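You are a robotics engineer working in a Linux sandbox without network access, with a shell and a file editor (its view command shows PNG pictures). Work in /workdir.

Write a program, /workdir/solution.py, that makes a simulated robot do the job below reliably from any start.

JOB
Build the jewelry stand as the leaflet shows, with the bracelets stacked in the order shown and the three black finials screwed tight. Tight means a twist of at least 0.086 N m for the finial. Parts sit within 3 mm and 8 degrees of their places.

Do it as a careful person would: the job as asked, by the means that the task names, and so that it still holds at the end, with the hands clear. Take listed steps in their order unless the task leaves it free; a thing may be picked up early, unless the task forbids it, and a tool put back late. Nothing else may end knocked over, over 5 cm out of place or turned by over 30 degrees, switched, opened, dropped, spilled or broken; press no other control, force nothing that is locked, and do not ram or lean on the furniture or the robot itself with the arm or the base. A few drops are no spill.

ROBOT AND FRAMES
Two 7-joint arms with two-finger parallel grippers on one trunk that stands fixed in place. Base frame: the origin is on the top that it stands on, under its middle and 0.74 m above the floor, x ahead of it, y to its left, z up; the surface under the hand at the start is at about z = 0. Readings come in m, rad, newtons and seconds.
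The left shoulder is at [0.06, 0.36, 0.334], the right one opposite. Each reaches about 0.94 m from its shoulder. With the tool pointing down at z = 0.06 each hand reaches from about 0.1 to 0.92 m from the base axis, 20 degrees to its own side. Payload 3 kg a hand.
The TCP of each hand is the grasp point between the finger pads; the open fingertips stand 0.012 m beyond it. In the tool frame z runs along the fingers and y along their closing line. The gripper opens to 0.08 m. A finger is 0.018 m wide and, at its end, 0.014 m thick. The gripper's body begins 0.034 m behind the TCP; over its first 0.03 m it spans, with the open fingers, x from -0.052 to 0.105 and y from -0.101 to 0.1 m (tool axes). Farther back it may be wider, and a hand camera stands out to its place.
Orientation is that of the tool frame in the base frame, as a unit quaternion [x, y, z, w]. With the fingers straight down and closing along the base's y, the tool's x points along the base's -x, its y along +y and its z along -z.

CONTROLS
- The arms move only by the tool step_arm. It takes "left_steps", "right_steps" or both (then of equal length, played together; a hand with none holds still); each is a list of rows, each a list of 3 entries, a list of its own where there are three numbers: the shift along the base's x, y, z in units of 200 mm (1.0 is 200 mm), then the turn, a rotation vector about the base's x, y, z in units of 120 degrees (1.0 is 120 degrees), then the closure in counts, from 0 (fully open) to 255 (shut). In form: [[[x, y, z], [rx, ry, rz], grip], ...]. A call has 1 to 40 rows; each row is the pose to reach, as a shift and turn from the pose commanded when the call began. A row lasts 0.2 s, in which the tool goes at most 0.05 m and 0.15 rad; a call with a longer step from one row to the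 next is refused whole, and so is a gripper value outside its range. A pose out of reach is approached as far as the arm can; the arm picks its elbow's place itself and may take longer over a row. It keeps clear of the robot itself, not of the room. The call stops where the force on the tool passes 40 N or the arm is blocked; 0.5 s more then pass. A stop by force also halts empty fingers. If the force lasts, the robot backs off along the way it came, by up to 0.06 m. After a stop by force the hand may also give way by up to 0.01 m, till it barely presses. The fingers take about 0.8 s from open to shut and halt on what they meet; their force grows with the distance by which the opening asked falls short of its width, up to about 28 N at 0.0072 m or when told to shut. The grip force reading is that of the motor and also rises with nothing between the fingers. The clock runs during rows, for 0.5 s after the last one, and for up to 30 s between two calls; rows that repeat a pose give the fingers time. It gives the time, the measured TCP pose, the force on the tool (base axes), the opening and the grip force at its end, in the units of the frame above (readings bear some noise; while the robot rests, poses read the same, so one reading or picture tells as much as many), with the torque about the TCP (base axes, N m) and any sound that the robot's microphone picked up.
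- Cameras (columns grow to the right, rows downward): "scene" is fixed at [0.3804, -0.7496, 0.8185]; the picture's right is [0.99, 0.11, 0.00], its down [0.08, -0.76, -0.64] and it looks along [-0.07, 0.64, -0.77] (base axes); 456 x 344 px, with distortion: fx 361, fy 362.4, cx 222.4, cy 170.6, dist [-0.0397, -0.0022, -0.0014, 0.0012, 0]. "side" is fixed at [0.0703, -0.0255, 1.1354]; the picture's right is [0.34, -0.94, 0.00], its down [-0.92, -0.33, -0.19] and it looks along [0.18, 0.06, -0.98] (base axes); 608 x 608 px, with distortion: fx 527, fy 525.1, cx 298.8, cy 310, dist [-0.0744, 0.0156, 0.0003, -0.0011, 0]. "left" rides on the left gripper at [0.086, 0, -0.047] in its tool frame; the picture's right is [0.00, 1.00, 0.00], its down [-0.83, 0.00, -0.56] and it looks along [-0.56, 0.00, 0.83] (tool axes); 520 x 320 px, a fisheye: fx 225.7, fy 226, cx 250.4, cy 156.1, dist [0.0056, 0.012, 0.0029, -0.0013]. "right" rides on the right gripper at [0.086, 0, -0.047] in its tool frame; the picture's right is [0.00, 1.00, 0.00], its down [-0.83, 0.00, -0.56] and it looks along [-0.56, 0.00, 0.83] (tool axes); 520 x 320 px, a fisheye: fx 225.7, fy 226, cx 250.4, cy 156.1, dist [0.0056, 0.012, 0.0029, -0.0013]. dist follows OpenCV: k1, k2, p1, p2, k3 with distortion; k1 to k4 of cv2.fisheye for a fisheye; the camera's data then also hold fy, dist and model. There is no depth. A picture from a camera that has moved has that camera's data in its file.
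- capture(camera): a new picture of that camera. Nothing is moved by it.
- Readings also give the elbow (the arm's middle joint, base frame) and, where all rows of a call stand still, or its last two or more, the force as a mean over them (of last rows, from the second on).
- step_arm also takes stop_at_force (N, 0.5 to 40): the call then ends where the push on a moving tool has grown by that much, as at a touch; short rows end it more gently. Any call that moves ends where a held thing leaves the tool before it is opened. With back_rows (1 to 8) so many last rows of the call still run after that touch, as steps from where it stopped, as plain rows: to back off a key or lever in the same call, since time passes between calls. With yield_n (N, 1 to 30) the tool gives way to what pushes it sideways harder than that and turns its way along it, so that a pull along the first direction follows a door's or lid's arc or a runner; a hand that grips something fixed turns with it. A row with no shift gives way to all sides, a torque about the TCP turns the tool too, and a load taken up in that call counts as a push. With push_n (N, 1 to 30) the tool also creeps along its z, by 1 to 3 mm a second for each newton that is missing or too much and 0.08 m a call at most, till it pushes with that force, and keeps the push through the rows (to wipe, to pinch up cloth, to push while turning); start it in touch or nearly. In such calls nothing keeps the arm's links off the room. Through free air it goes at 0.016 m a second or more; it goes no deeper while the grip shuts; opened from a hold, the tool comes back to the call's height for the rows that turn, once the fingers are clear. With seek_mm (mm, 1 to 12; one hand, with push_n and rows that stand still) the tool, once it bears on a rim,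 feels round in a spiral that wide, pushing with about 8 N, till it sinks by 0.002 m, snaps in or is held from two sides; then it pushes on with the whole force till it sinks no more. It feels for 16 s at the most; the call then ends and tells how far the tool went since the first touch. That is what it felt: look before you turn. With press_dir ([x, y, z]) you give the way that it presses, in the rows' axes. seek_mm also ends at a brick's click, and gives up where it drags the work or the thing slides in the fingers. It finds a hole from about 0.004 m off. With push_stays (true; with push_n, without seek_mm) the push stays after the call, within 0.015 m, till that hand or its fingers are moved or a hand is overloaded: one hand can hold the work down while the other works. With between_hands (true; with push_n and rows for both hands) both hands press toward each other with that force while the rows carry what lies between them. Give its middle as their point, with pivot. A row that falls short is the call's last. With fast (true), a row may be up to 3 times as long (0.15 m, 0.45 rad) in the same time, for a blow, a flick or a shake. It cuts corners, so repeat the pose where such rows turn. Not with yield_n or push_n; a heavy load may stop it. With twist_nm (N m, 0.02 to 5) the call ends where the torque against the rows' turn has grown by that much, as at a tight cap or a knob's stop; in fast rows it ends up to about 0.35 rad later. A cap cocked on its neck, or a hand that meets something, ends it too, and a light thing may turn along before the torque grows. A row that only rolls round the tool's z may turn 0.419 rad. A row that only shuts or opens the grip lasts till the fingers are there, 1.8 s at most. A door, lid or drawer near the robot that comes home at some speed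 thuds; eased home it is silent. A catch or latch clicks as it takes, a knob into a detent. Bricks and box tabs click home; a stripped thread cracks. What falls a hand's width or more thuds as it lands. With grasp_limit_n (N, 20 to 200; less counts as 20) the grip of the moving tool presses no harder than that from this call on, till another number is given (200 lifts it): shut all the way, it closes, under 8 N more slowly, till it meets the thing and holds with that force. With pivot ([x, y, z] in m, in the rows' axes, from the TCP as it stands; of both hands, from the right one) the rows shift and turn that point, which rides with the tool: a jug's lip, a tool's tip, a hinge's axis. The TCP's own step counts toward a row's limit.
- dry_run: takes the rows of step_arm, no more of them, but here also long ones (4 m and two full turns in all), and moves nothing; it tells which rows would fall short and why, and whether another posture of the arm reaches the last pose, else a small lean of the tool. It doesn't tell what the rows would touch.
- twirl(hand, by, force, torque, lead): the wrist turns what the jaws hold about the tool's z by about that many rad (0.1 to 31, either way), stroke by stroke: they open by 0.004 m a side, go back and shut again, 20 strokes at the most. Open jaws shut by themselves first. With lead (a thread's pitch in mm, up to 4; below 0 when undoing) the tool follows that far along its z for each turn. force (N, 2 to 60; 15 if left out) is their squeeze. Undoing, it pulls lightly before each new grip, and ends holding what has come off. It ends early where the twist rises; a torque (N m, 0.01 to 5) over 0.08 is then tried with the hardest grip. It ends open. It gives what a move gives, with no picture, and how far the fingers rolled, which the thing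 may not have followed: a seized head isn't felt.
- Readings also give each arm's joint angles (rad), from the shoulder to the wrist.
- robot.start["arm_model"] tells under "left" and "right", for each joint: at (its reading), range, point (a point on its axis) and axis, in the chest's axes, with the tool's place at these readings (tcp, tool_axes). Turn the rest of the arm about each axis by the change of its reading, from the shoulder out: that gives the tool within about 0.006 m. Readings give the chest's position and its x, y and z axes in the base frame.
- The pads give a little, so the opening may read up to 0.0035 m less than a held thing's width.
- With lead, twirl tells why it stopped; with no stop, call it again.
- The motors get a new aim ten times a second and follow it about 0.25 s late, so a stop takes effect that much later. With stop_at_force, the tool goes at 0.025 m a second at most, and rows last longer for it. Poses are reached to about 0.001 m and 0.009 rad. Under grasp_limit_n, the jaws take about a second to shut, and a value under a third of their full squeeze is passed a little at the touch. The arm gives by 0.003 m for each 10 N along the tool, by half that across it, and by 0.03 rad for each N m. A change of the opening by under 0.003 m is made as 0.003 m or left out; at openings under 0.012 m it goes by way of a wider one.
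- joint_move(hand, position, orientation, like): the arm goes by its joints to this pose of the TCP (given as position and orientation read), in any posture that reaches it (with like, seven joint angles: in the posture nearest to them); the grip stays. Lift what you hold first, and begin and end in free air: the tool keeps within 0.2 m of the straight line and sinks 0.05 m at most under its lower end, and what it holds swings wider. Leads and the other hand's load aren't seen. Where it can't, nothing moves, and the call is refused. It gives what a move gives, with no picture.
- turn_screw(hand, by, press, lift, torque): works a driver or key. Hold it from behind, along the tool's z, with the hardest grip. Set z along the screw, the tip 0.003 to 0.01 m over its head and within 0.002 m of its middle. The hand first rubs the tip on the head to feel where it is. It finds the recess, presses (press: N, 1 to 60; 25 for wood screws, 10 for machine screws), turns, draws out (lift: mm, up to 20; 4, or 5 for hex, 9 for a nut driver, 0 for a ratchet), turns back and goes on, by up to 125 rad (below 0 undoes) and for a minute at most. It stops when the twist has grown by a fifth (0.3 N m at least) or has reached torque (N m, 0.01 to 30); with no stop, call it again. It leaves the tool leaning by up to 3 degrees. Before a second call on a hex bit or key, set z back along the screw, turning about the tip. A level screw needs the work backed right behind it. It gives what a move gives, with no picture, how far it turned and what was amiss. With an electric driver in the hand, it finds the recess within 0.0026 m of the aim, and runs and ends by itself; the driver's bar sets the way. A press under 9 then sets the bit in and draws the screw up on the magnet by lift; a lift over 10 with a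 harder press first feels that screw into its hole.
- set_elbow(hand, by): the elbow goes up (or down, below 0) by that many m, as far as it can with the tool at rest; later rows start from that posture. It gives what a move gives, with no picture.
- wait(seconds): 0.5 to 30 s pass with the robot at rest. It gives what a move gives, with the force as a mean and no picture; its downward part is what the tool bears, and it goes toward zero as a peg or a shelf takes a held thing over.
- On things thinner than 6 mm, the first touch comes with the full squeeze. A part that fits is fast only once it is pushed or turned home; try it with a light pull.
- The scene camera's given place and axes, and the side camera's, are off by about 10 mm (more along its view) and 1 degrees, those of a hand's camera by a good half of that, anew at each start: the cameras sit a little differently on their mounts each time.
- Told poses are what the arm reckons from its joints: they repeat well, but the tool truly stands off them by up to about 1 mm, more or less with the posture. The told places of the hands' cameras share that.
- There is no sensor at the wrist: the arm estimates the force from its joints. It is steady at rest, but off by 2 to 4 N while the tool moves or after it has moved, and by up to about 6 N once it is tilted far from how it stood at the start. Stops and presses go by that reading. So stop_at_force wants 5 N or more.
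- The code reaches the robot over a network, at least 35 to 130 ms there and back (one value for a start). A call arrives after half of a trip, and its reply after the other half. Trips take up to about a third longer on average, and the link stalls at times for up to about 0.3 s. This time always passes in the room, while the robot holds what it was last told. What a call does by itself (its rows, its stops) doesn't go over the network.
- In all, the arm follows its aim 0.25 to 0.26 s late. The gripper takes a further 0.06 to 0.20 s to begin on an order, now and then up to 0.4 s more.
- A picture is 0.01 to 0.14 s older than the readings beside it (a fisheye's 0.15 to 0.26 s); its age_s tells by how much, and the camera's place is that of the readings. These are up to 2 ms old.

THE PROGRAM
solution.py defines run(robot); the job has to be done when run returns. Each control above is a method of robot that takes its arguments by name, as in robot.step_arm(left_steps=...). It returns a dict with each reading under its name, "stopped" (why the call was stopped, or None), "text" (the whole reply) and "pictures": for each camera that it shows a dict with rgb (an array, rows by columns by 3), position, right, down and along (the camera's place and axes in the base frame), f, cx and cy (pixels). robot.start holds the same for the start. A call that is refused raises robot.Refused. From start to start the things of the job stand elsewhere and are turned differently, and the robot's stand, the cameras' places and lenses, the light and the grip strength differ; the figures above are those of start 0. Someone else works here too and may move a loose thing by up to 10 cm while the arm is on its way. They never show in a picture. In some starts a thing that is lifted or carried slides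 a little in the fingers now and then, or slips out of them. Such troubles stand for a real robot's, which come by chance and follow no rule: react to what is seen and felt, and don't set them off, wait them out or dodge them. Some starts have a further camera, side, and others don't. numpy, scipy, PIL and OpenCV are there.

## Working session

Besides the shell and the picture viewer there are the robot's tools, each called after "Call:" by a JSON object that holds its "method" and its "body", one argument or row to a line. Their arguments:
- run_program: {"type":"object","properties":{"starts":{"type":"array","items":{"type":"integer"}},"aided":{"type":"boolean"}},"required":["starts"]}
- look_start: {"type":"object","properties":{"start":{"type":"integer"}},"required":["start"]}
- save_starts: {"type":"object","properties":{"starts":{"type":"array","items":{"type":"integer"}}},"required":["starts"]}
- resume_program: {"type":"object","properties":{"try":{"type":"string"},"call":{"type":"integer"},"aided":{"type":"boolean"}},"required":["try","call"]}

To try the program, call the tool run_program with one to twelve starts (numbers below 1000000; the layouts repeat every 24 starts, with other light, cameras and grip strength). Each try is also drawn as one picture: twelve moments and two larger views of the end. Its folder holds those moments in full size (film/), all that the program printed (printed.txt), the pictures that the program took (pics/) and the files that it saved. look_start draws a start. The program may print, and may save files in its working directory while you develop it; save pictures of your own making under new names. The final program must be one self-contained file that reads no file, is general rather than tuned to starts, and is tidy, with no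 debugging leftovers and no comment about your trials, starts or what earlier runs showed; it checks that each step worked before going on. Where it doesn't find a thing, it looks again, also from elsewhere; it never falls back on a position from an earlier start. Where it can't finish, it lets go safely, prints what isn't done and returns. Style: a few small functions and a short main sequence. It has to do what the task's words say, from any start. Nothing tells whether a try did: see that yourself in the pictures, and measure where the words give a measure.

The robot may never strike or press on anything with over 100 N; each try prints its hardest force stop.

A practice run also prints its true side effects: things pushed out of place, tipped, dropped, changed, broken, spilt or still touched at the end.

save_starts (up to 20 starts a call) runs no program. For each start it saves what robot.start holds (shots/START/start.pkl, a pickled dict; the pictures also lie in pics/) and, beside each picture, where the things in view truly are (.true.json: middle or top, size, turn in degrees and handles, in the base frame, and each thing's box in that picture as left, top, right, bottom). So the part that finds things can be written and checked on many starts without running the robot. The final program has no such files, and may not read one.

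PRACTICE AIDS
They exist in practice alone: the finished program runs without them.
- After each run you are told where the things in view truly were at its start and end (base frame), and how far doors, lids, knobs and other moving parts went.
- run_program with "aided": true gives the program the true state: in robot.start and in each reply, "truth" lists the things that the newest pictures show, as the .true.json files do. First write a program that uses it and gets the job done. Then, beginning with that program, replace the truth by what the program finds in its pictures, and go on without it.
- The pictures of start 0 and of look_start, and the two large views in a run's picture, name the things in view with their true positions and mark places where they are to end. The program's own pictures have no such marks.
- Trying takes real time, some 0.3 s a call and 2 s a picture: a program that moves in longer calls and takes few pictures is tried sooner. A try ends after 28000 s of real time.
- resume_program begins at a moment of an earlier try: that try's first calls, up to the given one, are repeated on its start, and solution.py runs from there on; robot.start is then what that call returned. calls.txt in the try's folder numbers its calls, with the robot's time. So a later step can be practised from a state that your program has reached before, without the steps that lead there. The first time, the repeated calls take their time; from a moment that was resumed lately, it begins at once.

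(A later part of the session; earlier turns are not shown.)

```bash
cd /workdir && cat src/70_handling.py src/80_fit.py
```

```text
# ------------------------------------------------------------------ taking and putting down

DETOUR = 6.0  # the cost of putting a part down once more on its way
DEEPER = 3 * MM  # how much lower the hand grips a finial to screw it down
STROKES = 1.5, 1.0, 0.6  # the turns by which it may do so
TIPPING = 0.05  # the opening with which a bar is tipped over
PITCHES = np.array([0, 12, -12, 22, -22, -29, 33, 44]) * DEG


@dataclass
class Grasp:
    cost: float
    tool: np.ndarray
    hover: np.ndarray
    hold: np.ndarray
    opening: float
    exact: bool


def handles(part):
    """(cost, spot, yaw, skew) for the places to pinch a part; the pinch turns it by the skew."""
    kind, pose = part.kind, part.pose
    along = pose[:3, 0 if kind.turns == 2 or lean(pose) < 12 * DEG else 2]
    yaw = np.arctan2(along[1], along[0])
    if kind.turns == 2:
        skews = np.array([0, 20, -20, 40, -40, 55, -55]) * DEG
        for off, skew, k in product((0, 0.026, -0.026, 0.05, -0.05), skews, range(2)):
            spot = carried(pose, np.array([off, 0, 0.005])) + (kind.grip * MM - 0.005) * Z * (lean(pose) < 1)
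            yield 40 * abs(off) + 4 * abs(skew), spot, yaw + k * np.pi + skew, skew
    else:
        spot = carried(pose, kind.grip * MM * Z) if lean(pose) < 12 * DEG or kind.turns == 4 else part.middle
        for k in range(kind.turns):
            angle = 2 * np.pi * k / kind.turns
            across = abs(np.sin(lean(pose)) * np.sin(angle))
            if across < 0.45 or kind.small:
                yield 6 * across, spot, yaw + angle, 0


def grasp_at(bench, part, handle, pitch, variation):
    """The way to take a part by a handle, if the fingers get a hold there."""
    (cost, spot, yaw, skew), kind = handle, part.kind
    aside, up, turned, tipped, slant, roll = variation * [0.006 * (1 + (kind.turns == 2)), 0.012, 0.17, 0.1, 0.6, 0.35]
    skew, pitch = skew + turned * (kind.turns != ROUND), pitch + tipped
    roll = (roll - roll.clip(-0.1, 0.1)) * kind.small
    tool = shift(spot + abs(up) * (kind.turns != 2) * Z) @ downward(yaw + turned, pitch)
    tool = tool @ shift(aside * X) @ turn(roll * X)
    x, y, _ = carried(inv(tool), part.skin).T
    sides = np.percentile(y[abs(x) <= max(0.012, abs(x).min())], [0, 100])
    tool, opening = tool @ shift(sides.mean() * Y), min(WIDE, np.ptp(sides) + 0.01)
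    squeezed = shift(place(tool)) @ turn(skew * Z + roll * tool[:3, 0]) @ shift(-place(tool)) @ part.pose
    across = np.linspace(-1, 1, 19) * (opening / 2 + 0.016)
    tips = carried(tool, np.array(list(product((-0.01, 0, 0.01), across, [0.012]))))
    raised = max(0, (bench.ground(tips) - tips[:, 2]).max() + 1.6 * MM)
    tool = shift(raised * Z) @ tool
    held, palm = carried(inv(tool) @ squeezed, kind.shape.skin), hand_boxes(WIDE)[:len(HAND_BOXES), :, None]
    bite = 0.012 - held[abs(held[:, 0]) < 0.008, 2].min(initial=1)
    if bite < 5 * MM or ((held > palm[:, 0]) & (held < palm[:, 1])).all(-1).any():
        return None
    back = unit((-tool[:3, 2] if abs(pitch) > 20 * DEG else Z) + slant * tool[:3, 0]) if kind.turns != 4 else Z
    flat = kind.turns == 4 or lean(part.pose) < (0.5 if kind.small else 12) * DEG
    exact = flat and not (roll or kind.turns == 2 and (cost or aside))
    cost += 4 * abs(pitch) + 150 * raised + 3 * ramp(bite, 8 * MM, 5 * MM) + norm(variation) + DETOUR * (not exact)
    cost += bench.whim * CHANCE.random()
    return Grasp(cost, tool, shift(0.055 * back) @ tool, inv(tool) @ squeezed, opening, exact)


def lifting_gap(room, part, grasp):
    """The room that a part has to spare while it is pinched and lifted."""
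    wedged = min(3 * MM, room.body_gap(part) - 1.5 * MM)
    return min(room.body_gap(Body(part.shape, (grasp.tool + share * (grasp.hover - grasp.tool)) @ grasp.hold))
               - (wedged if share < 1 else 5 * MM) for share in np.linspace(0, 1, 5))


def grasps(room, part, cramped):
    """The regular grasps on a part or, where it is cramped, variations bred to leave the hand more room."""
    def rated(way, variation):
        grasp = grasp_at(room.bench, part, *way, variation)
        if not (grasp and cramped):
            return -1, way, variation, grasp
        gap = min(room.hand_gap(grasp.tool + share * (grasp.hover - grasp.tool), grasp.opening, True) - share * 3.5 * MM
                  for share in (0, 0.5, 1))
        gap = min(gap, 2 * MM + 3 * lifting_gap(room, part, grasp))
        return gap - (gap > -0.015 and room.posture_for(grasp.hover, grasp.tool)[1] is None), way, variation, grasp

    pool = [rated(way, np.zeros(6)) for way in product(handles(part), PITCHES)]
    for count in (40, 20, 10, 10, 10) * cramped:
        pool = sorted(pool, key=lambda entry: -entry[0])[:count]
        pool += [rated(way, CHANCE.normal(variation, 0.1 + count / 80).clip(-1, 1))
                 for _, way, variation, _ in pool * (160 // count)]
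    return [(grasp.cost, grasp) for *_, grasp in pool if grasp]


def approach(room, tool, hover, opening):
    """(cost, posture) for hovering so that the hand can go straight in to a pose."""
    gap = room.hand_gap(tool, opening, True)
    for share in (0.2, 0.55):
        gap = min(gap, room.hand_gap(tool + share * (hover - tool), opening, True)) if gap > 1.5 * MM else 0
    if gap < 1.5 * MM or room.hand_gap(hover, opening) < 5 * MM:
        return RULED_OUT
    strain, posture = room.posture_for(hover, tool)
    return strain + 1.5 * ramp(gap, 12 * MM, 0), posture


def widest_stroke(room, posture, tool):
    """How far the hand can turn to and fro about a finial that it has put on."""
    linkage, tool = room.arm.linkage, shift(-DEEPER * Z) @ tool
    posture = linkage.followed(posture, tool, 2)[-1]
    for stroke in STROKES:
        passed = np.concatenate([linkage.followed(posture, nudged(tool, spin(side * (stroke / 2 + 0.1))), 4)
                                 for side in (1, -1)])
        if (linkage.slack(passed).min() > 0.03 and room.link_gaps(passed).min() > 5 * MM
                and all(room.hand_gap(swept, 0.033) > 2 * MM for swept in linkage.frames(passed)[2])):
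            return stroke
    return 0


def plan_put(room, kind, hold, poses, rise, screwing=False):
    """(cost, (pose, posture)) for bringing a held part down to the best of these poses."""
    def price(pose):
        tool = pose @ inv(hold)
        cost, posture = approach(room, tool, shift(rise * Z) @ tool, min(WIDE, (kind.width + 10) * MM))
        if screwing and posture is not None:
            stroke = widest_stroke(room, posture, tool)
            cost += 3 * (1.5 - stroke) if stroke else np.inf
        return cost, (pose, posture)

    def averted(tool):
        return 1 + unit(place(tool) - room.arm.linkage.shoulder)[:2] @ tool[:2, 0]

    options = [(0.5 * averted(pose @ inv(hold)) + room.bench.whim * CHANCE.random(), pose) for pose in poses]
    return cheapest(options, price)


def ways_round(kind, pose):
    return [pose @ turn(2 * np.pi * k / kind.turns * Z) for k in range(kind.turns)]


def plan_seat(room, kind, hold, seat):
    """Like plan_put. A part that seems gripped a little too deep is allowed for by the sense of touch."""
    hold = hold @ shift(-np.clip(kind.grip * MM - inv(hold)[2, 3], 0, 4 * MM) * Z)
    poses = ways_round(kind, seat.pose @ turn(-heading(inv(hold)) * (kind.turns == ROUND) * Z))
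    if kind.thread:
        poses = [pose for pose in poses if abs((pose @ inv(hold))[:3, 1] @ seat.pose[:3, 0]) < 0.55]
    return plan_put(room, kind, hold, poses, (kind.entry - seat.short + 25) * MM, kind.thread > 0)


def resting(kind, hold):
    """The turn of a held part that leaves it as nearly upright as the hand can near the table."""
    poses = [downward(0, pitch) @ hold for pitch in np.arange(PITCHES.min(), PITCHES.max() + DEG / 2, DEG)]
    return min(poses, key=lambda pose: abs(pose[2, 0]) if kind.turns == 2 else lean(pose))


def plan_take(room, part, seat, cramped):
    """(cost, (grasp, posture over it, whether the part can go straight to its seat)) for the best grasp."""
    fitting = {}

    def price(grasp):
        cost, posture = approach(room, grasp.tool, grasp.hover, grasp.opening)
        if posture is None or lifting_gap(room, part, grasp) < 0:
            return RULED_OUT
        pitch = tuple(grasp.hold[[0, 2], 2].round(1))
        if grasp.exact and pitch not in fitting:
            fitting[pitch] = plan_seat(room, part.kind, grasp.hold, seat)[0]
        if grasp.exact and fitting[pitch] < DETOUR:
            return cost + fitting[pitch], (grasp, posture, True)
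        topple = 10 * lean(resting(part.kind, grasp.hold)) * (part.kind.turns != 2)
        return cost + DETOUR * (grasp.exact + part.moves) + topple, (grasp, posture, False)

    return cheapest(grasps(room, part, cramped), price)


def plan_tip(room, bar):
    """(tool, posture over it, push) for tipping a rolled bar with a fingertip. Off the mat it would only slide."""
    way = unit(np.cross(bar.pose[:3, 0], Z))
    way *= -1 if way @ bar.pose[:3, 2] > 0 else 1
    fallen, hub = Body(BAR, shift(0.016 * way) @ bar.pose), carried(bar.pose, BAR.solids[0].skin)
    ground = room.bench.ground(np.r_[bar.skin, fallen.skin])
    if abs(ground - MAT_TOP * MM).max() > MM or room.body_gap(fallen) < 5 * MM:
        return None
    start = np.r_[hub.mean(0)[:2], ground[0] + 0.016] + (TIPPING / 2 - 3 * MM + ((hub - hub.mean(0)) @ way).min()) * way
    push = 0.018 * way + 0.015 * Z

    def price(tool):
        cost, posture = approach(room, tool, shift(0.055 * Z) @ tool, TIPPING)
        return (cost, (tool, posture, push)) if room.hand_gap(shift(push) @ tool, TIPPING) > 3 * MM else RULED_OUT

    return cheapest([(4 * abs(pitch), shift(start) @ downward(heading(bar.pose) + yaw, pitch))
                     for yaw, pitch in product((0, np.pi), PITCHES[:3])], price)[1]


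def stretch(arm, point):
    reach = norm((point - arm.linkage.shoulder)[:2])
    return 3 * reach + 25 * max(0, reach - 0.62)


def choose(bench, parts, seat, cramped=False):
    """The arm and the part that suit a seat best, and whether they can go straight to it."""
    def price(pair):
        arm, part = pair
        cost, plan = plan_take(Room(bench, arm, part, parked=True), part, seat, cramped)
        return cost, plan and (arm, part, plan[2])

    return cheapest([(2 * stretch(arm, part.middle) + stretch(arm, place(seat.pose)), (arm, part))
                     for arm, part in product(bench.arms, parts)], price)[1]


def free_spots(room, kind, hold):
    """(cost, poses) for the level, free spots near the arm where a held part could be put down."""
    bench, rest = room.bench, resting(kind, hold)
    rest[:3, 3] = 0
    rest = rest @ shift(-kind.shape.middle)
    hand = carried(rest @ inv(hold), hand_corners(WIDE))
    rest = shift(-min(carried(rest, kind.shape.skin)[:, 2].min(), hand[:, 2].min() - 1.2 * MM) * Z) @ rest
    for x, y in product(np.arange(-0.1, 0.11, 0.025), np.arange(-0.55, 0.56, 0.025)):
        spot = carried(bench.mat.pose, np.array([x, y, 0]))
        spot[2] = bench.ground(spot)
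        reach, gap = norm((spot - room.arm.linkage.shoulder)[:2]), room.tree.query(spot)[0]
        if 0.3 < reach < 0.78 and gap > kind.width * MM / 2 + 0.018 and spot[2] < 0.01:
            cramp = 3 * ramp(gap - kind.shape.radius, 0.06, -0.03) + 2 * ramp(reach, 0.35, 0.3) + 2 * (spot[2] == 0)
            yield (stretch(room.arm, spot) + cramp + bench.whim * CHANCE.random(),
                   [shift(spot) @ turn(k * np.pi / 6 * Z) @ rest for k in range(12)])


def plan_rest(room, kind, hold, seat):
    """(pose, posture) for putting a held part down where a hand can take it to its seat."""
    def roomy(pose):
        part = Part(kind, pose)
        return (room.bench.level_under(part, 0.008 + 0.014 * (lean(pose) > 0.2)) and room.body_gap(part) > 0.018
                and (not part.rolled or plan_tip(room, part)))

    def price(poses):
        cost, plan = plan_put(room, kind, hold, filter(roomy, poses), 0.04)
        if plan and seat:
            onward = choose(room.bench, [Part(kind, room.bench.upright(Part(kind, plan[0])))], seat)
            cost += DETOUR * (not (onward and onward[2]))
        return cost, plan

    plan = cheapest(free_spots(room, kind, hold), price, 1.0)[1]
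    if plan is None:
        raise Trouble(f"there is no free spot for the {kind.name}")
    return plan


# ------------------------------------------------------------------ the leaflet

@dataclass
class Seat:
    """Where a kind of part belongs, as a spot (mm) on the body that carries it."""
    kind: Kind
    carrier: Body
    spot: tuple
    short: float = 0  # how far over its place the part is let go

    @property
    def home(self):
        return self.carrier.pose @ shift(np.multiply(self.spot, MM))

    @property
    def pose(self):
        return self.home @ shift((self.short + self.kind.thread) * MM * Z)


def leaflet(bench):
    """The leaflet's steps in their order, each as the seats that it fills."""
    def fitted(name):
        return next(part for part in bench.fitted if part.kind.name == name)

    yield [*(Seat(KINDS["cone"], bench.base, (*peg, MARBLE_TOP)) for peg in CONE_PEGS),
           Seat(KINDS["column"], bench.base, (*COLUMN_PEG, MARBLE_TOP)),
           Seat(KINDS["cup"], bench.base, (*RECESS, MARBLE_TOP - 6))]
    for level, colour in enumerate(BRACELET_ORDER):
        spot = (*COLUMN_PEG, MARBLE_TOP + 16 * level)
        yield [Seat(KINDS[f"{colour} bracelet"], bench.base, spot, short=max(0, 22 - 16 * level))]
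    for size, socket in SOCKETS.items():
        yield [Seat(KINDS[f"{size} post"], bench.base, (*socket, MARBLE_TOP))]
    for (name, depth), size in product((("bar", 19), ("finial", 9)), sorted(POST_LENGTHS, key=POST_LENGTHS.get)):
        yield [Seat(KINDS[name], fitted(f"{size} post"), (0, 0, POST_LENGTHS[size] - depth))]
```

```bash
cd /workdir && cat src/82_work.py src/90_main.py
```

```text
# ------------------------------------------------------------------ the moves

TIGHT = 0.086  # N m
CENTRED = 1.8 * MM  # how far off the column's middle a bracelet is left alone
THREAD = 6 * 2 * np.pi  # the turn that takes a finial down its stud
UNITS = np.array([MM] * 3 + [DEG] * 3)  # DEV


def fit_hold(arm, views):
    """Fit how the held part sits in the fingers, in which it may have slid."""
    def fitted(start, swing, handicap):
        body = Body(kind.shape, start @ arm.gripped)
        refine(body, views, [3, 2, 3, *swing], (), (7, 5, 3), axes=np.eye(4))
        fit = refine(body, views, [1.5, 1.5, 1.5, *swing], (), (3, 2, 1.5), axes=np.eye(4))
        return fit - handicap, body.pose if handicap else arm.gripped, body.pose

    kind = arm.load.kind
    if kind.small:
        return
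    index, old = views[0].index, arm.gripped  # DEV
    views = [View(arm, view.picture, np.eye(4), view.opening) for view in views]
    fits = [fitted(shift(-slid * MM * arm.tool[2, :3]), [0.3, 0.7, 0.3], 0.06 * bool(slid))
            for slid in np.arange(0, kind.grip / 6 + 1, 3)]
    fits += [fitted(turn(swung * DEG * Y), [3 if kind.width > 50 else 0.3, 3, 0.3], 0.2) for swung in range(-18, 19, 6)]
    fit, arm.gripped, arm.hold = max(fits, key=lambda f: f[0])
    arm.load.pose = arm.tool @ arm.hold
    print("  hold v%d fit %.2f alt %.2f w %.1f" % (index, fits[0][0], max(f[0] for f in fits[1:]), arm.opening / MM), step_between(old, arm.hold) / UNITS, "SLID" * int(fit > fits[0][0]))  # DEV


def hover_over(bench, arm, part, posture, opening):
    """Go to a posture over a loose part and make sure that it has not been moved meanwhile."""
    arm.grip(opening)
    Room(bench, arm).travel(posture)
    sure = evidence(Body(part.shape, part.pose), [arm.look()], [1, 1] + [0.1] * 4, (2, 2, 1.5), bench.besides(part))
    print("  hover v%d sure %.2f" % (len(LOG) - 1, sure), "pitch %.0f" % (np.arcsin(arm.tool[2, 0]) / DEG))  # DEV
    if sure < 0.04:
        raise Trouble(f"the {part.kind.name} has moved")


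def take(bench, arm, part, seat):
    """Pick a loose part up, if possible so that it can go straight to its seat."""
    room = Room(bench, arm, part)
    plan = plan_take(room, part, seat, False)[1] or plan_take(room, part, seat, True)[1]
    if plan is None:
        raise Trouble(f"the {part.kind.name} cannot be gripped where it lies")
    grasp, posture, direct = plan
    hover_over(bench, arm, part, posture, grasp.opening)
    touched = arm.slide(grasp.tool, 4 * MM, stop_at_force=12)["stopped"]
    if norm(place(arm.tool) - place(grasp.tool)) > (3 if touched or direct else 7) * MM:
        raise Trouble(f"the fingers met something on their way down to the {part.kind.name}")
    arm.grip(0)
    print("  gripped", step_between(grasp.tool, arm.tool) / UNITS, arm.force, arm.opening, direct)  # DEV
    if not 0.45 * part.kind.width * MM < arm.opening < grasp.opening - 2 * MM:
        raise Trouble(f"the fingers missed the {part.kind.name}")
    hold = grasp.hold if arm.opening < (part.kind.width + 2) * MM else inv(grasp.tool) @ part.pose
    strayed = step_between(np.eye(4), inv(arm.tool) @ grasp.tool) * [1, 0, 1, 0, 1, 0]  # the pads undo the rest
    arm.load, arm.well_held = part, direct and arm.opening > 0.7 * part.kind.width * MM
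    arm.gripped = arm.hold = nudged(np.eye(4), strayed) @ hold
    arm.slide(grasp.hover, 6 * MM, stop_at_force=15)
    fit_hold(arm, [arm.look()])


def let_go(arm):
    """Open the fingers if they are shut, and go back to where the hand last hovered."""
    arm.load = None
    if arm.closure == 255:
        arm.grip(min(WIDE, arm.opening + 0.011))
    arm.slide(arm.hover, 8 * MM)


def set_down(bench, arm, seat):
    """Put the held part down on a free spot, from where it can be taken better."""
    part, room = arm.load, Room(bench, arm)
    pose, posture = plan_rest(room, part.kind, arm.hold, seat)
    tool = pose @ inv(arm.hold)
    room.travel(posture)
    fit_hold(arm, [arm.look()])
    arm.slide(shift(-MM * Z) @ tool, 2 * MM, stop_at_force=7)
    print("  set down", part.middle / MM, "lean %.0f" % (lean(part.pose) / DEG), (arm.tool - tool)[2, 3] / MM)  # DEV
    if (arm.tool - tool)[2, 3] > (6 + 10 * bench.whim) * MM:
        raise Trouble(f"something lies where the {part.kind.name} was to be put down")
    let_go(arm)
    part.moves += 1
    if lean(part.pose) < 0.6:
        part.pose = bench.upright(part)
    if part.moves > 2:
        raise Trouble(f"the {part.kind.name} has been put down again and again")


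def tip_over(bench, arm, bar):
    """Push a bar on by a quarter turn. Tells whether it lay where that can be done."""
    plan = plan_tip(Room(bench, arm, bar), bar)
    if plan:
        tool, posture, push = plan
        hover_over(bench, arm, bar, posture, TIPPING)
        if not arm.slide(tool, 4 * MM, stop_at_force=12)["stopped"]:
            arm.slide(shift(push) @ tool, (4 + 8 * bench.whim) * MM)
            bar.pose = shift(push * [1, 1, 0]) @ bench.upright(bar)
        let_go(arm)
    return bool(plan)


def lower(arm, goal, pace):
    """Bring the held part in line with a pose, and then down to it or till it touches."""
    step = step_between(arm.load.pose, goal)
    if norm(step[3:]) > 0.8 * DEG:
        step = step_between(arm.tool, goal @ inv(arm.hold))
    else:
        step[3:] = 0
    lined_up = int(max(norm(step[:2]) / 0.005, norm(step[3:]) / 0.04)) + 1
    down = min(40 - lined_up, int(abs(step[2]) / pace) + 1)
    steps = [step * [1, 1, 0, 1, 1, 1] * k / lined_up for k in range(1, lined_up)]
    return arm.steps(steps + [step * [1, 1, (k + 1) / down, 1, 1, 1] for k in range(down)], stop_at_force=7)


def seat_offset(bench, seat, views):
    """How well the views show a seat's carrier, and how far off its reckoned place they have the seat."""
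    carrier = Body(seat.carrier.shape, seat.carrier.pose)
    doubt = [2, 2, 1, *LEVEL[1:], 0.2] if carrier.shape is BASE else [2, 2, *LEVEL, 1]
    fit = refine(carrier, views, doubt, (), (6, 4, 3, 2, 1.5), bench.besides(seat.carrier))
    offset = place(carrier.pose @ inv(seat.carrier.pose) @ seat.home - seat.home)
    print("  carrier fit %.2f" % fit, offset / MM, "v%d" % views[0].index)  # DEV
    return fit, (offset - (0.4 * offset).clip(-0.7 * MM, 0.7 * MM)) * (fit > 0.35)


def take_aim(bench, arm, seat):
    """Hover over a seat and view it from both sides of the held part. Gives the pose that the part must reach."""
    room, views = Room(bench, arm), []
    plan = plan_seat(room, seat.kind, arm.hold, seat)[1]
    if plan is None:
        return None
    room.travel(plan[1])
    for side in (1, -1):
        for aside, down in ((20, 10), (20, 0), (10, 0), (0, 0)):
            tool = shift(-down * MM * Z) @ arm.hover @ shift(side * aside * MM * Y)
            if room.gap(arm.linkage.followed(arm.joints, tool, 2)[-1]) > 6 * MM:
                break
        arm.slide(tool, 0.01)
        views.append(arm.look())
    fit_hold(arm, views)
    fit, offset = seat_offset(bench, seat, views)
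    if 0 < fit < 0.4 - 0.15 * bench.whim or norm(offset) > 7 * MM:
        raise Trouble(f"the seat of the {seat.kind.name} is not where it was")
    return shift(offset) @ plan[0]


def peck(arm, seat, goal):
    """Lower the held part to a pose or till it touches. Gives the height (mm) that is left."""
    kind = seat.kind
    lower(arm, shift((kind.snug - kind.thread + 6) * MM * Z) @ goal, 3 * MM)
    lower(arm, shift(-4 * MM * (not seat.short) * Z) @ goal, 1.2 * MM)
    print("  peck left %.1f" % ((arm.load.pose - goal)[2, 3] / MM), arm.force, step_between(goal, arm.load.pose) / UNITS)  # DEV
    return (arm.load.pose - goal)[2, 3] / MM


def put_in(bench, arm, seat):
    """Bring the held part into its seat, feeling round for it if need be. Tells whether that could be done."""
    def back_off(height):
        arm.slide(shift(height * MM * Z) @ arm.tool, 3 * MM)

    kind = seat.kind
    for ring in (1.2, 2.2):
        goal = take_aim(bench, arm, seat)
        if goal is None:
            return False
        lower(arm, shift((kind.entry + 10 - seat.short) * MM * Z) @ goal, 3 * MM)
        entered = kind.snug / 2 + 1.5
        if kind.thread:  # a finial that has caught must not be lifted again, so first feel where the stud ends
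            entered = peck(arm, seat, shift(6 * MM * arm.tool[:3, 1]) @ goal) - 2
            back_off(6)
        for aside in [0 * X] + [turn(angle * Z)[:3, 0] for angle in np.arange(0, 6, 1.5 / ring)]:
            left = peck(arm, seat, shift(ring * MM * aside) @ goal)
            if left < entered:
                arm.hover = shift((arm.hover - arm.tool)[2, 3] * Z) @ arm.tool
                return True
            back_off(6 + max(0, kind.snug - kind.thread - left))
        arm.slide(arm.hover, 5 * MM)
    return False


def run_down(arm, start, stroke, wide):
    """Run a finial down its stud in strokes: back with the fingers open, and forth with them shut."""
    angles = np.r_[np.linspace(0, stroke, int(stroke / (0.14 if abs(start[2, 0]) > 0.1 else 0.38)) + 2), stroke]
    to_and_fro, openings = [spin(angle) for angle in np.r_[angles, stroke - angles]], np.repeat([wide, 0], len(angles))
    left, astray = int(THREAD / stroke), True
    while left:
        arm.grip(wide)
        if astray:
            arm.slide(start)
        count = min(left, 40 // len(to_and_fro))
        left, astray = left - count, arm.steps(to_and_fro * count, list(openings) * count)["stopped"]
        if arm.opening < wide / 2 and not astray:
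            raise Trouble("the finial is not on its stud")


def bears_twist(arm, middle, wide):
    """Turn a finial on a little. Tells whether it stopped the hand with well over the twist that makes it tight."""
    arm.grip(wide)
    for angle in (0.35, 0.25):
        arm.slide(nudged(middle, spin(angle)))
    arm.grip(0)
    stopped = arm.steps([spin(-0.05 * (k + 1)) for k in range(11)], twist_nm=3 * TIGHT)["stopped"]
    print("%.2f%s" % (0.25 - turn_between(middle, arm.tool)[2], "*" * ("torque" in str(stopped))), end=" ")  # DEV
    return "torque" in str(stopped)


def screw_tight(bench, arm, finial):
    """Screw a finial down, with the fingers keeping off the next bar. Tells whether it bore the twist twice running."""
    arm.load, finial.fallen, wide = None, True, (finial.kind.width + 7) * MM
    middle = downward(heading(arm.tool) + np.pi, np.arcsin(arm.tool[2, 0]) * (abs(arm.tool[2, 0]) > 0.1))
    middle[:3, 3] = place(finial.pose) + (finial.kind.grip * MM - DEEPER) * Z
    stroke = widest_stroke(Room(bench, arm, finial), arm.joints, shift(DEEPER * Z) @ middle) or min(STROKES)
    run_down(arm, nudged(middle, spin(-stroke / 2)), stroke, wide)
    tight = any(bears_twist(arm, middle, wide) and bears_twist(arm, middle, wide) for _ in range(40))
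    print("screw", stroke, "%.2f" % np.arcsin(middle[2, 0]))  # DEV
    arm.grip(wide)
    arm.slide(middle)
    return tight


def misfit(bench, seat, part, views):
    """How far to the side of its place the views show a part, or None if they do not show it there."""
    fit, offset = seat_offset(bench, seat, views)
    seen = Body(part.shape, shift(offset) @ seat.home)
    sure = evidence(seen, views, [3, 3, 0.7 + seat.kind.thread, 1, 1, 5], (6, 4, 3, 2, 1.5), bench.besides(part))
    off = place(seen.pose - seat.home) - offset
    print("  seated v%d sure %.2f" % (views[0].index, sure), step_between(shift(offset) @ seat.home, seen.pose) / UNITS, tr(lambda t: norm(t["centre"] - seen.middle) < 0.009))  # DEV
    return off * [1, 1, 0] if fit > 0.35 and sure > 0.11 and norm(off) < 7 * MM else None


def check_seat(bench, arm, seat, part):
    """See a part in its place, from where the hand is or else from where nothing hides it. Gives its misfit."""
    for look in (lambda: [arm.look()], lambda: look_closely(bench, arm, part)):
        off = misfit(bench, seat, part, look())
        if off is not None:
            return off
    raise Trouble(f"the {part.kind.name} does not sit in its place")


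def reach_for(bench, part, options, opening):
    """Bring a hand down to the best of these (cost, tool) poses at a fitted part. Gives its arm."""
    def price(option):
        room, tool = option
        cost, posture = approach(room, tool, shift(0.045 * Z) @ tool, opening)
        return cost, (room.arm, tool, posture)

    rooms = [Room(bench, arm, part, parked=True) for arm in bench.arms]
    plan = cheapest([(cost + stretch(room.arm, part.middle) + bench.whim * CHANCE.random(), (room, tool))
                     for room, (cost, tool) in product(rooms, options)], price)[1]
    if plan is None:
        raise Trouble(f"the fitted {part.kind.name} is out of reach")
    arm, tool, posture = plan
    make_way(bench, arm)
    arm.grip(opening)
    Room(bench, arm).travel(posture)
    if arm.slide(tool, 3 * MM, stop_at_force=9)["stopped"]:
        let_go(arm)
        raise Trouble(f"the fingers met something on their way down to the fitted {part.kind.name}")
    return arm


def centre(bench, arm, seat, bracelet):
    """A bracelet has much play on the column; the fingertips push it to the middle."""
    def beside(angle, pitch):
        return (shift(place(seat.home) + 0.011 * Z) @ turn(angle * Z) @ shift((bracelet.kind.width / 2 + 7) * MM * X)
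                @ downward(np.pi * (pitch < 0), pitch) @ shift(-0.009 * np.sign(pitch), 0, -0.012))

    for _ in range(3):
        make_way(bench, arm)
        off = misfit(bench, seat, bracelet, look_closely(bench, arm, bracelet))
        if off is None:
            break
        if norm(off) < CENTRED:
            return
        options = [(4 * abs(aside) + abs(pitch), beside(np.arctan2(off[1], off[0]) + aside, pitch))
                   for aside, pitch in product(np.arange(-5, 6) * 0.2, PITCHES[1:6])]
        arm = reach_for(bench, bracelet, options, 0.014)
        start = arm.tool
        arm.slide(shift(7.5 * MM * unit(place(seat.home - start) * [1, 1, 0])) @ start, 1.5 * MM, stop_at_force=7)
        arm.slide(start, 4 * MM)
        let_go(arm)
    raise Trouble(f"the {bracelet.kind.name} does not show in the middle of the column")


def square_up(bench, bar):
    """Screwing drags a bar round within its play; a pinch on one of its arms turns it back in line."""
    arm = reach_for(bench, bar, [(4 * abs(pitch), bar.pose @ shift(off, 0, 0.012) @ downward(yaw, pitch))
                                 for off, yaw, pitch in product((0.035, -0.035), (0, np.pi), PITCHES)], 0.034)
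    arm.grip(0)
    in_line = 7 * MM < arm.opening < 10.5 * MM
    print("  pinch", arm.opening, arm.force)  # DEV
    let_go(arm)
    if not in_line:
        raise Trouble("a bar does not come in line with the base")


def advance(bench, seat):
    """Bring a part to a seat, or into a better position for that. Tells whether the seat is filled."""
    kind = seat.kind
    arm = next((arm for arm in bench.arms if arm.load), None)
    if arm is None:
        parts = [part for part in bench.loose if part.kind is kind]
        choice = choose(bench, parts, seat) or choose(bench, parts, seat, cramped=True)
        if choice is None:
            bench.forget(*parts)
            raise Trouble(f"no {kind.name} is in sight and within reach")
        arm, part, _ = choice
        print(kind.name, arm.name, part.middle / MM)  # DEV
        make_way(bench, arm)
        inspect(bench, arm, part)
        if part.rolled and tip_over(bench, arm, part):
            return False
        take(bench, arm, part, seat)
    part = arm.load
    make_way(bench, arm)
    try:
        if not (arm.well_held and put_in(bench, arm, seat)):
            set_down(bench, arm, seat)
            return False
    except Trouble:
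        if arm.load or norm((part.middle - place(seat.home))[:2]) > 5 * MM:
            raise
        part.pose = seat.pose  # it slipped right over its seat and may have dropped in
    tight = kind.thread and screw_tight(bench, arm, part)
    let_go(arm)
    part.pose = seat.home
    off = 0 if tight else norm(check_seat(bench, arm, seat, part))
    bench.loose.remove(part)
    bench.fitted.append(part)
    if kind.thread and not tight:
        print(f"Not done: the finial on the {seat.carrier.kind.name} did not come tight.")
    if kind.shape in BRACELETS.values() and off > CENTRED:
        attempt(bench, centre, arm, seat, part)
    return True


def draw_back(bench):
    for arm in bench.arms:
        if arm.load:
            arm.slide(arm.hover, 4 * MM)
        else:
            let_go(arm)


def recover(bench):
    """Get the hands clear, and find the base and the loose parts anew."""
    draw_back(bench)
    views = look_around(bench)
    follow_base(bench, views)
    take_stock(bench, views)


def fill(bench, seats):
    """Fill the seats of one step; one that gives trouble waits till the others have had their turn."""
    bench.whim, troubled = 0, False
    for _ in range(8 + 3 * len(seats)):
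        try:
            if troubled:
                recover(bench)
            troubled = False
            if advance(bench, seats[0]):
                seats.pop(0)
        except Trouble as trouble:
            print(f"Trying again: {trouble}.")
            bench.whim, troubled = bench.whim + 0.7, True
            if not any(arm.load for arm in bench.arms):
                seats.append(seats.pop(0))
        if not seats:
            return
    raise Trouble(f"the {seats[0].kind.name} could not be fitted")


# ------------------------------------------------------------------ the job

def build(bench):
    get_bearings(bench)
    for seats in leaflet(bench):
        fill(bench, seats)
    for part in bench.fitted:
        if part.shape is BAR:
            attempt(bench, square_up, part)


def stand_clear(bench):
    """Put down what is still held, and take both hands out of the way."""
    draw_back(bench)
    for arm in bench.arms:
        if arm.load:
            set_down(bench, arm, None)
    for arm in bench.arms:
        make_way(bench, arm)


def run(robot):
    bench = Bench(robot)
    try:
        build(bench)
    except Trouble as trouble:
        left = [name for name, kind in KINDS.items() if sum(part.kind is kind for part in bench.fitted) < kind.count]
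        print(f"Not done: {trouble}. Still to be fitted: {', '.join(left) or 'nothing'}.")
    if bench.base:
        attempt(bench, stand_clear)
```

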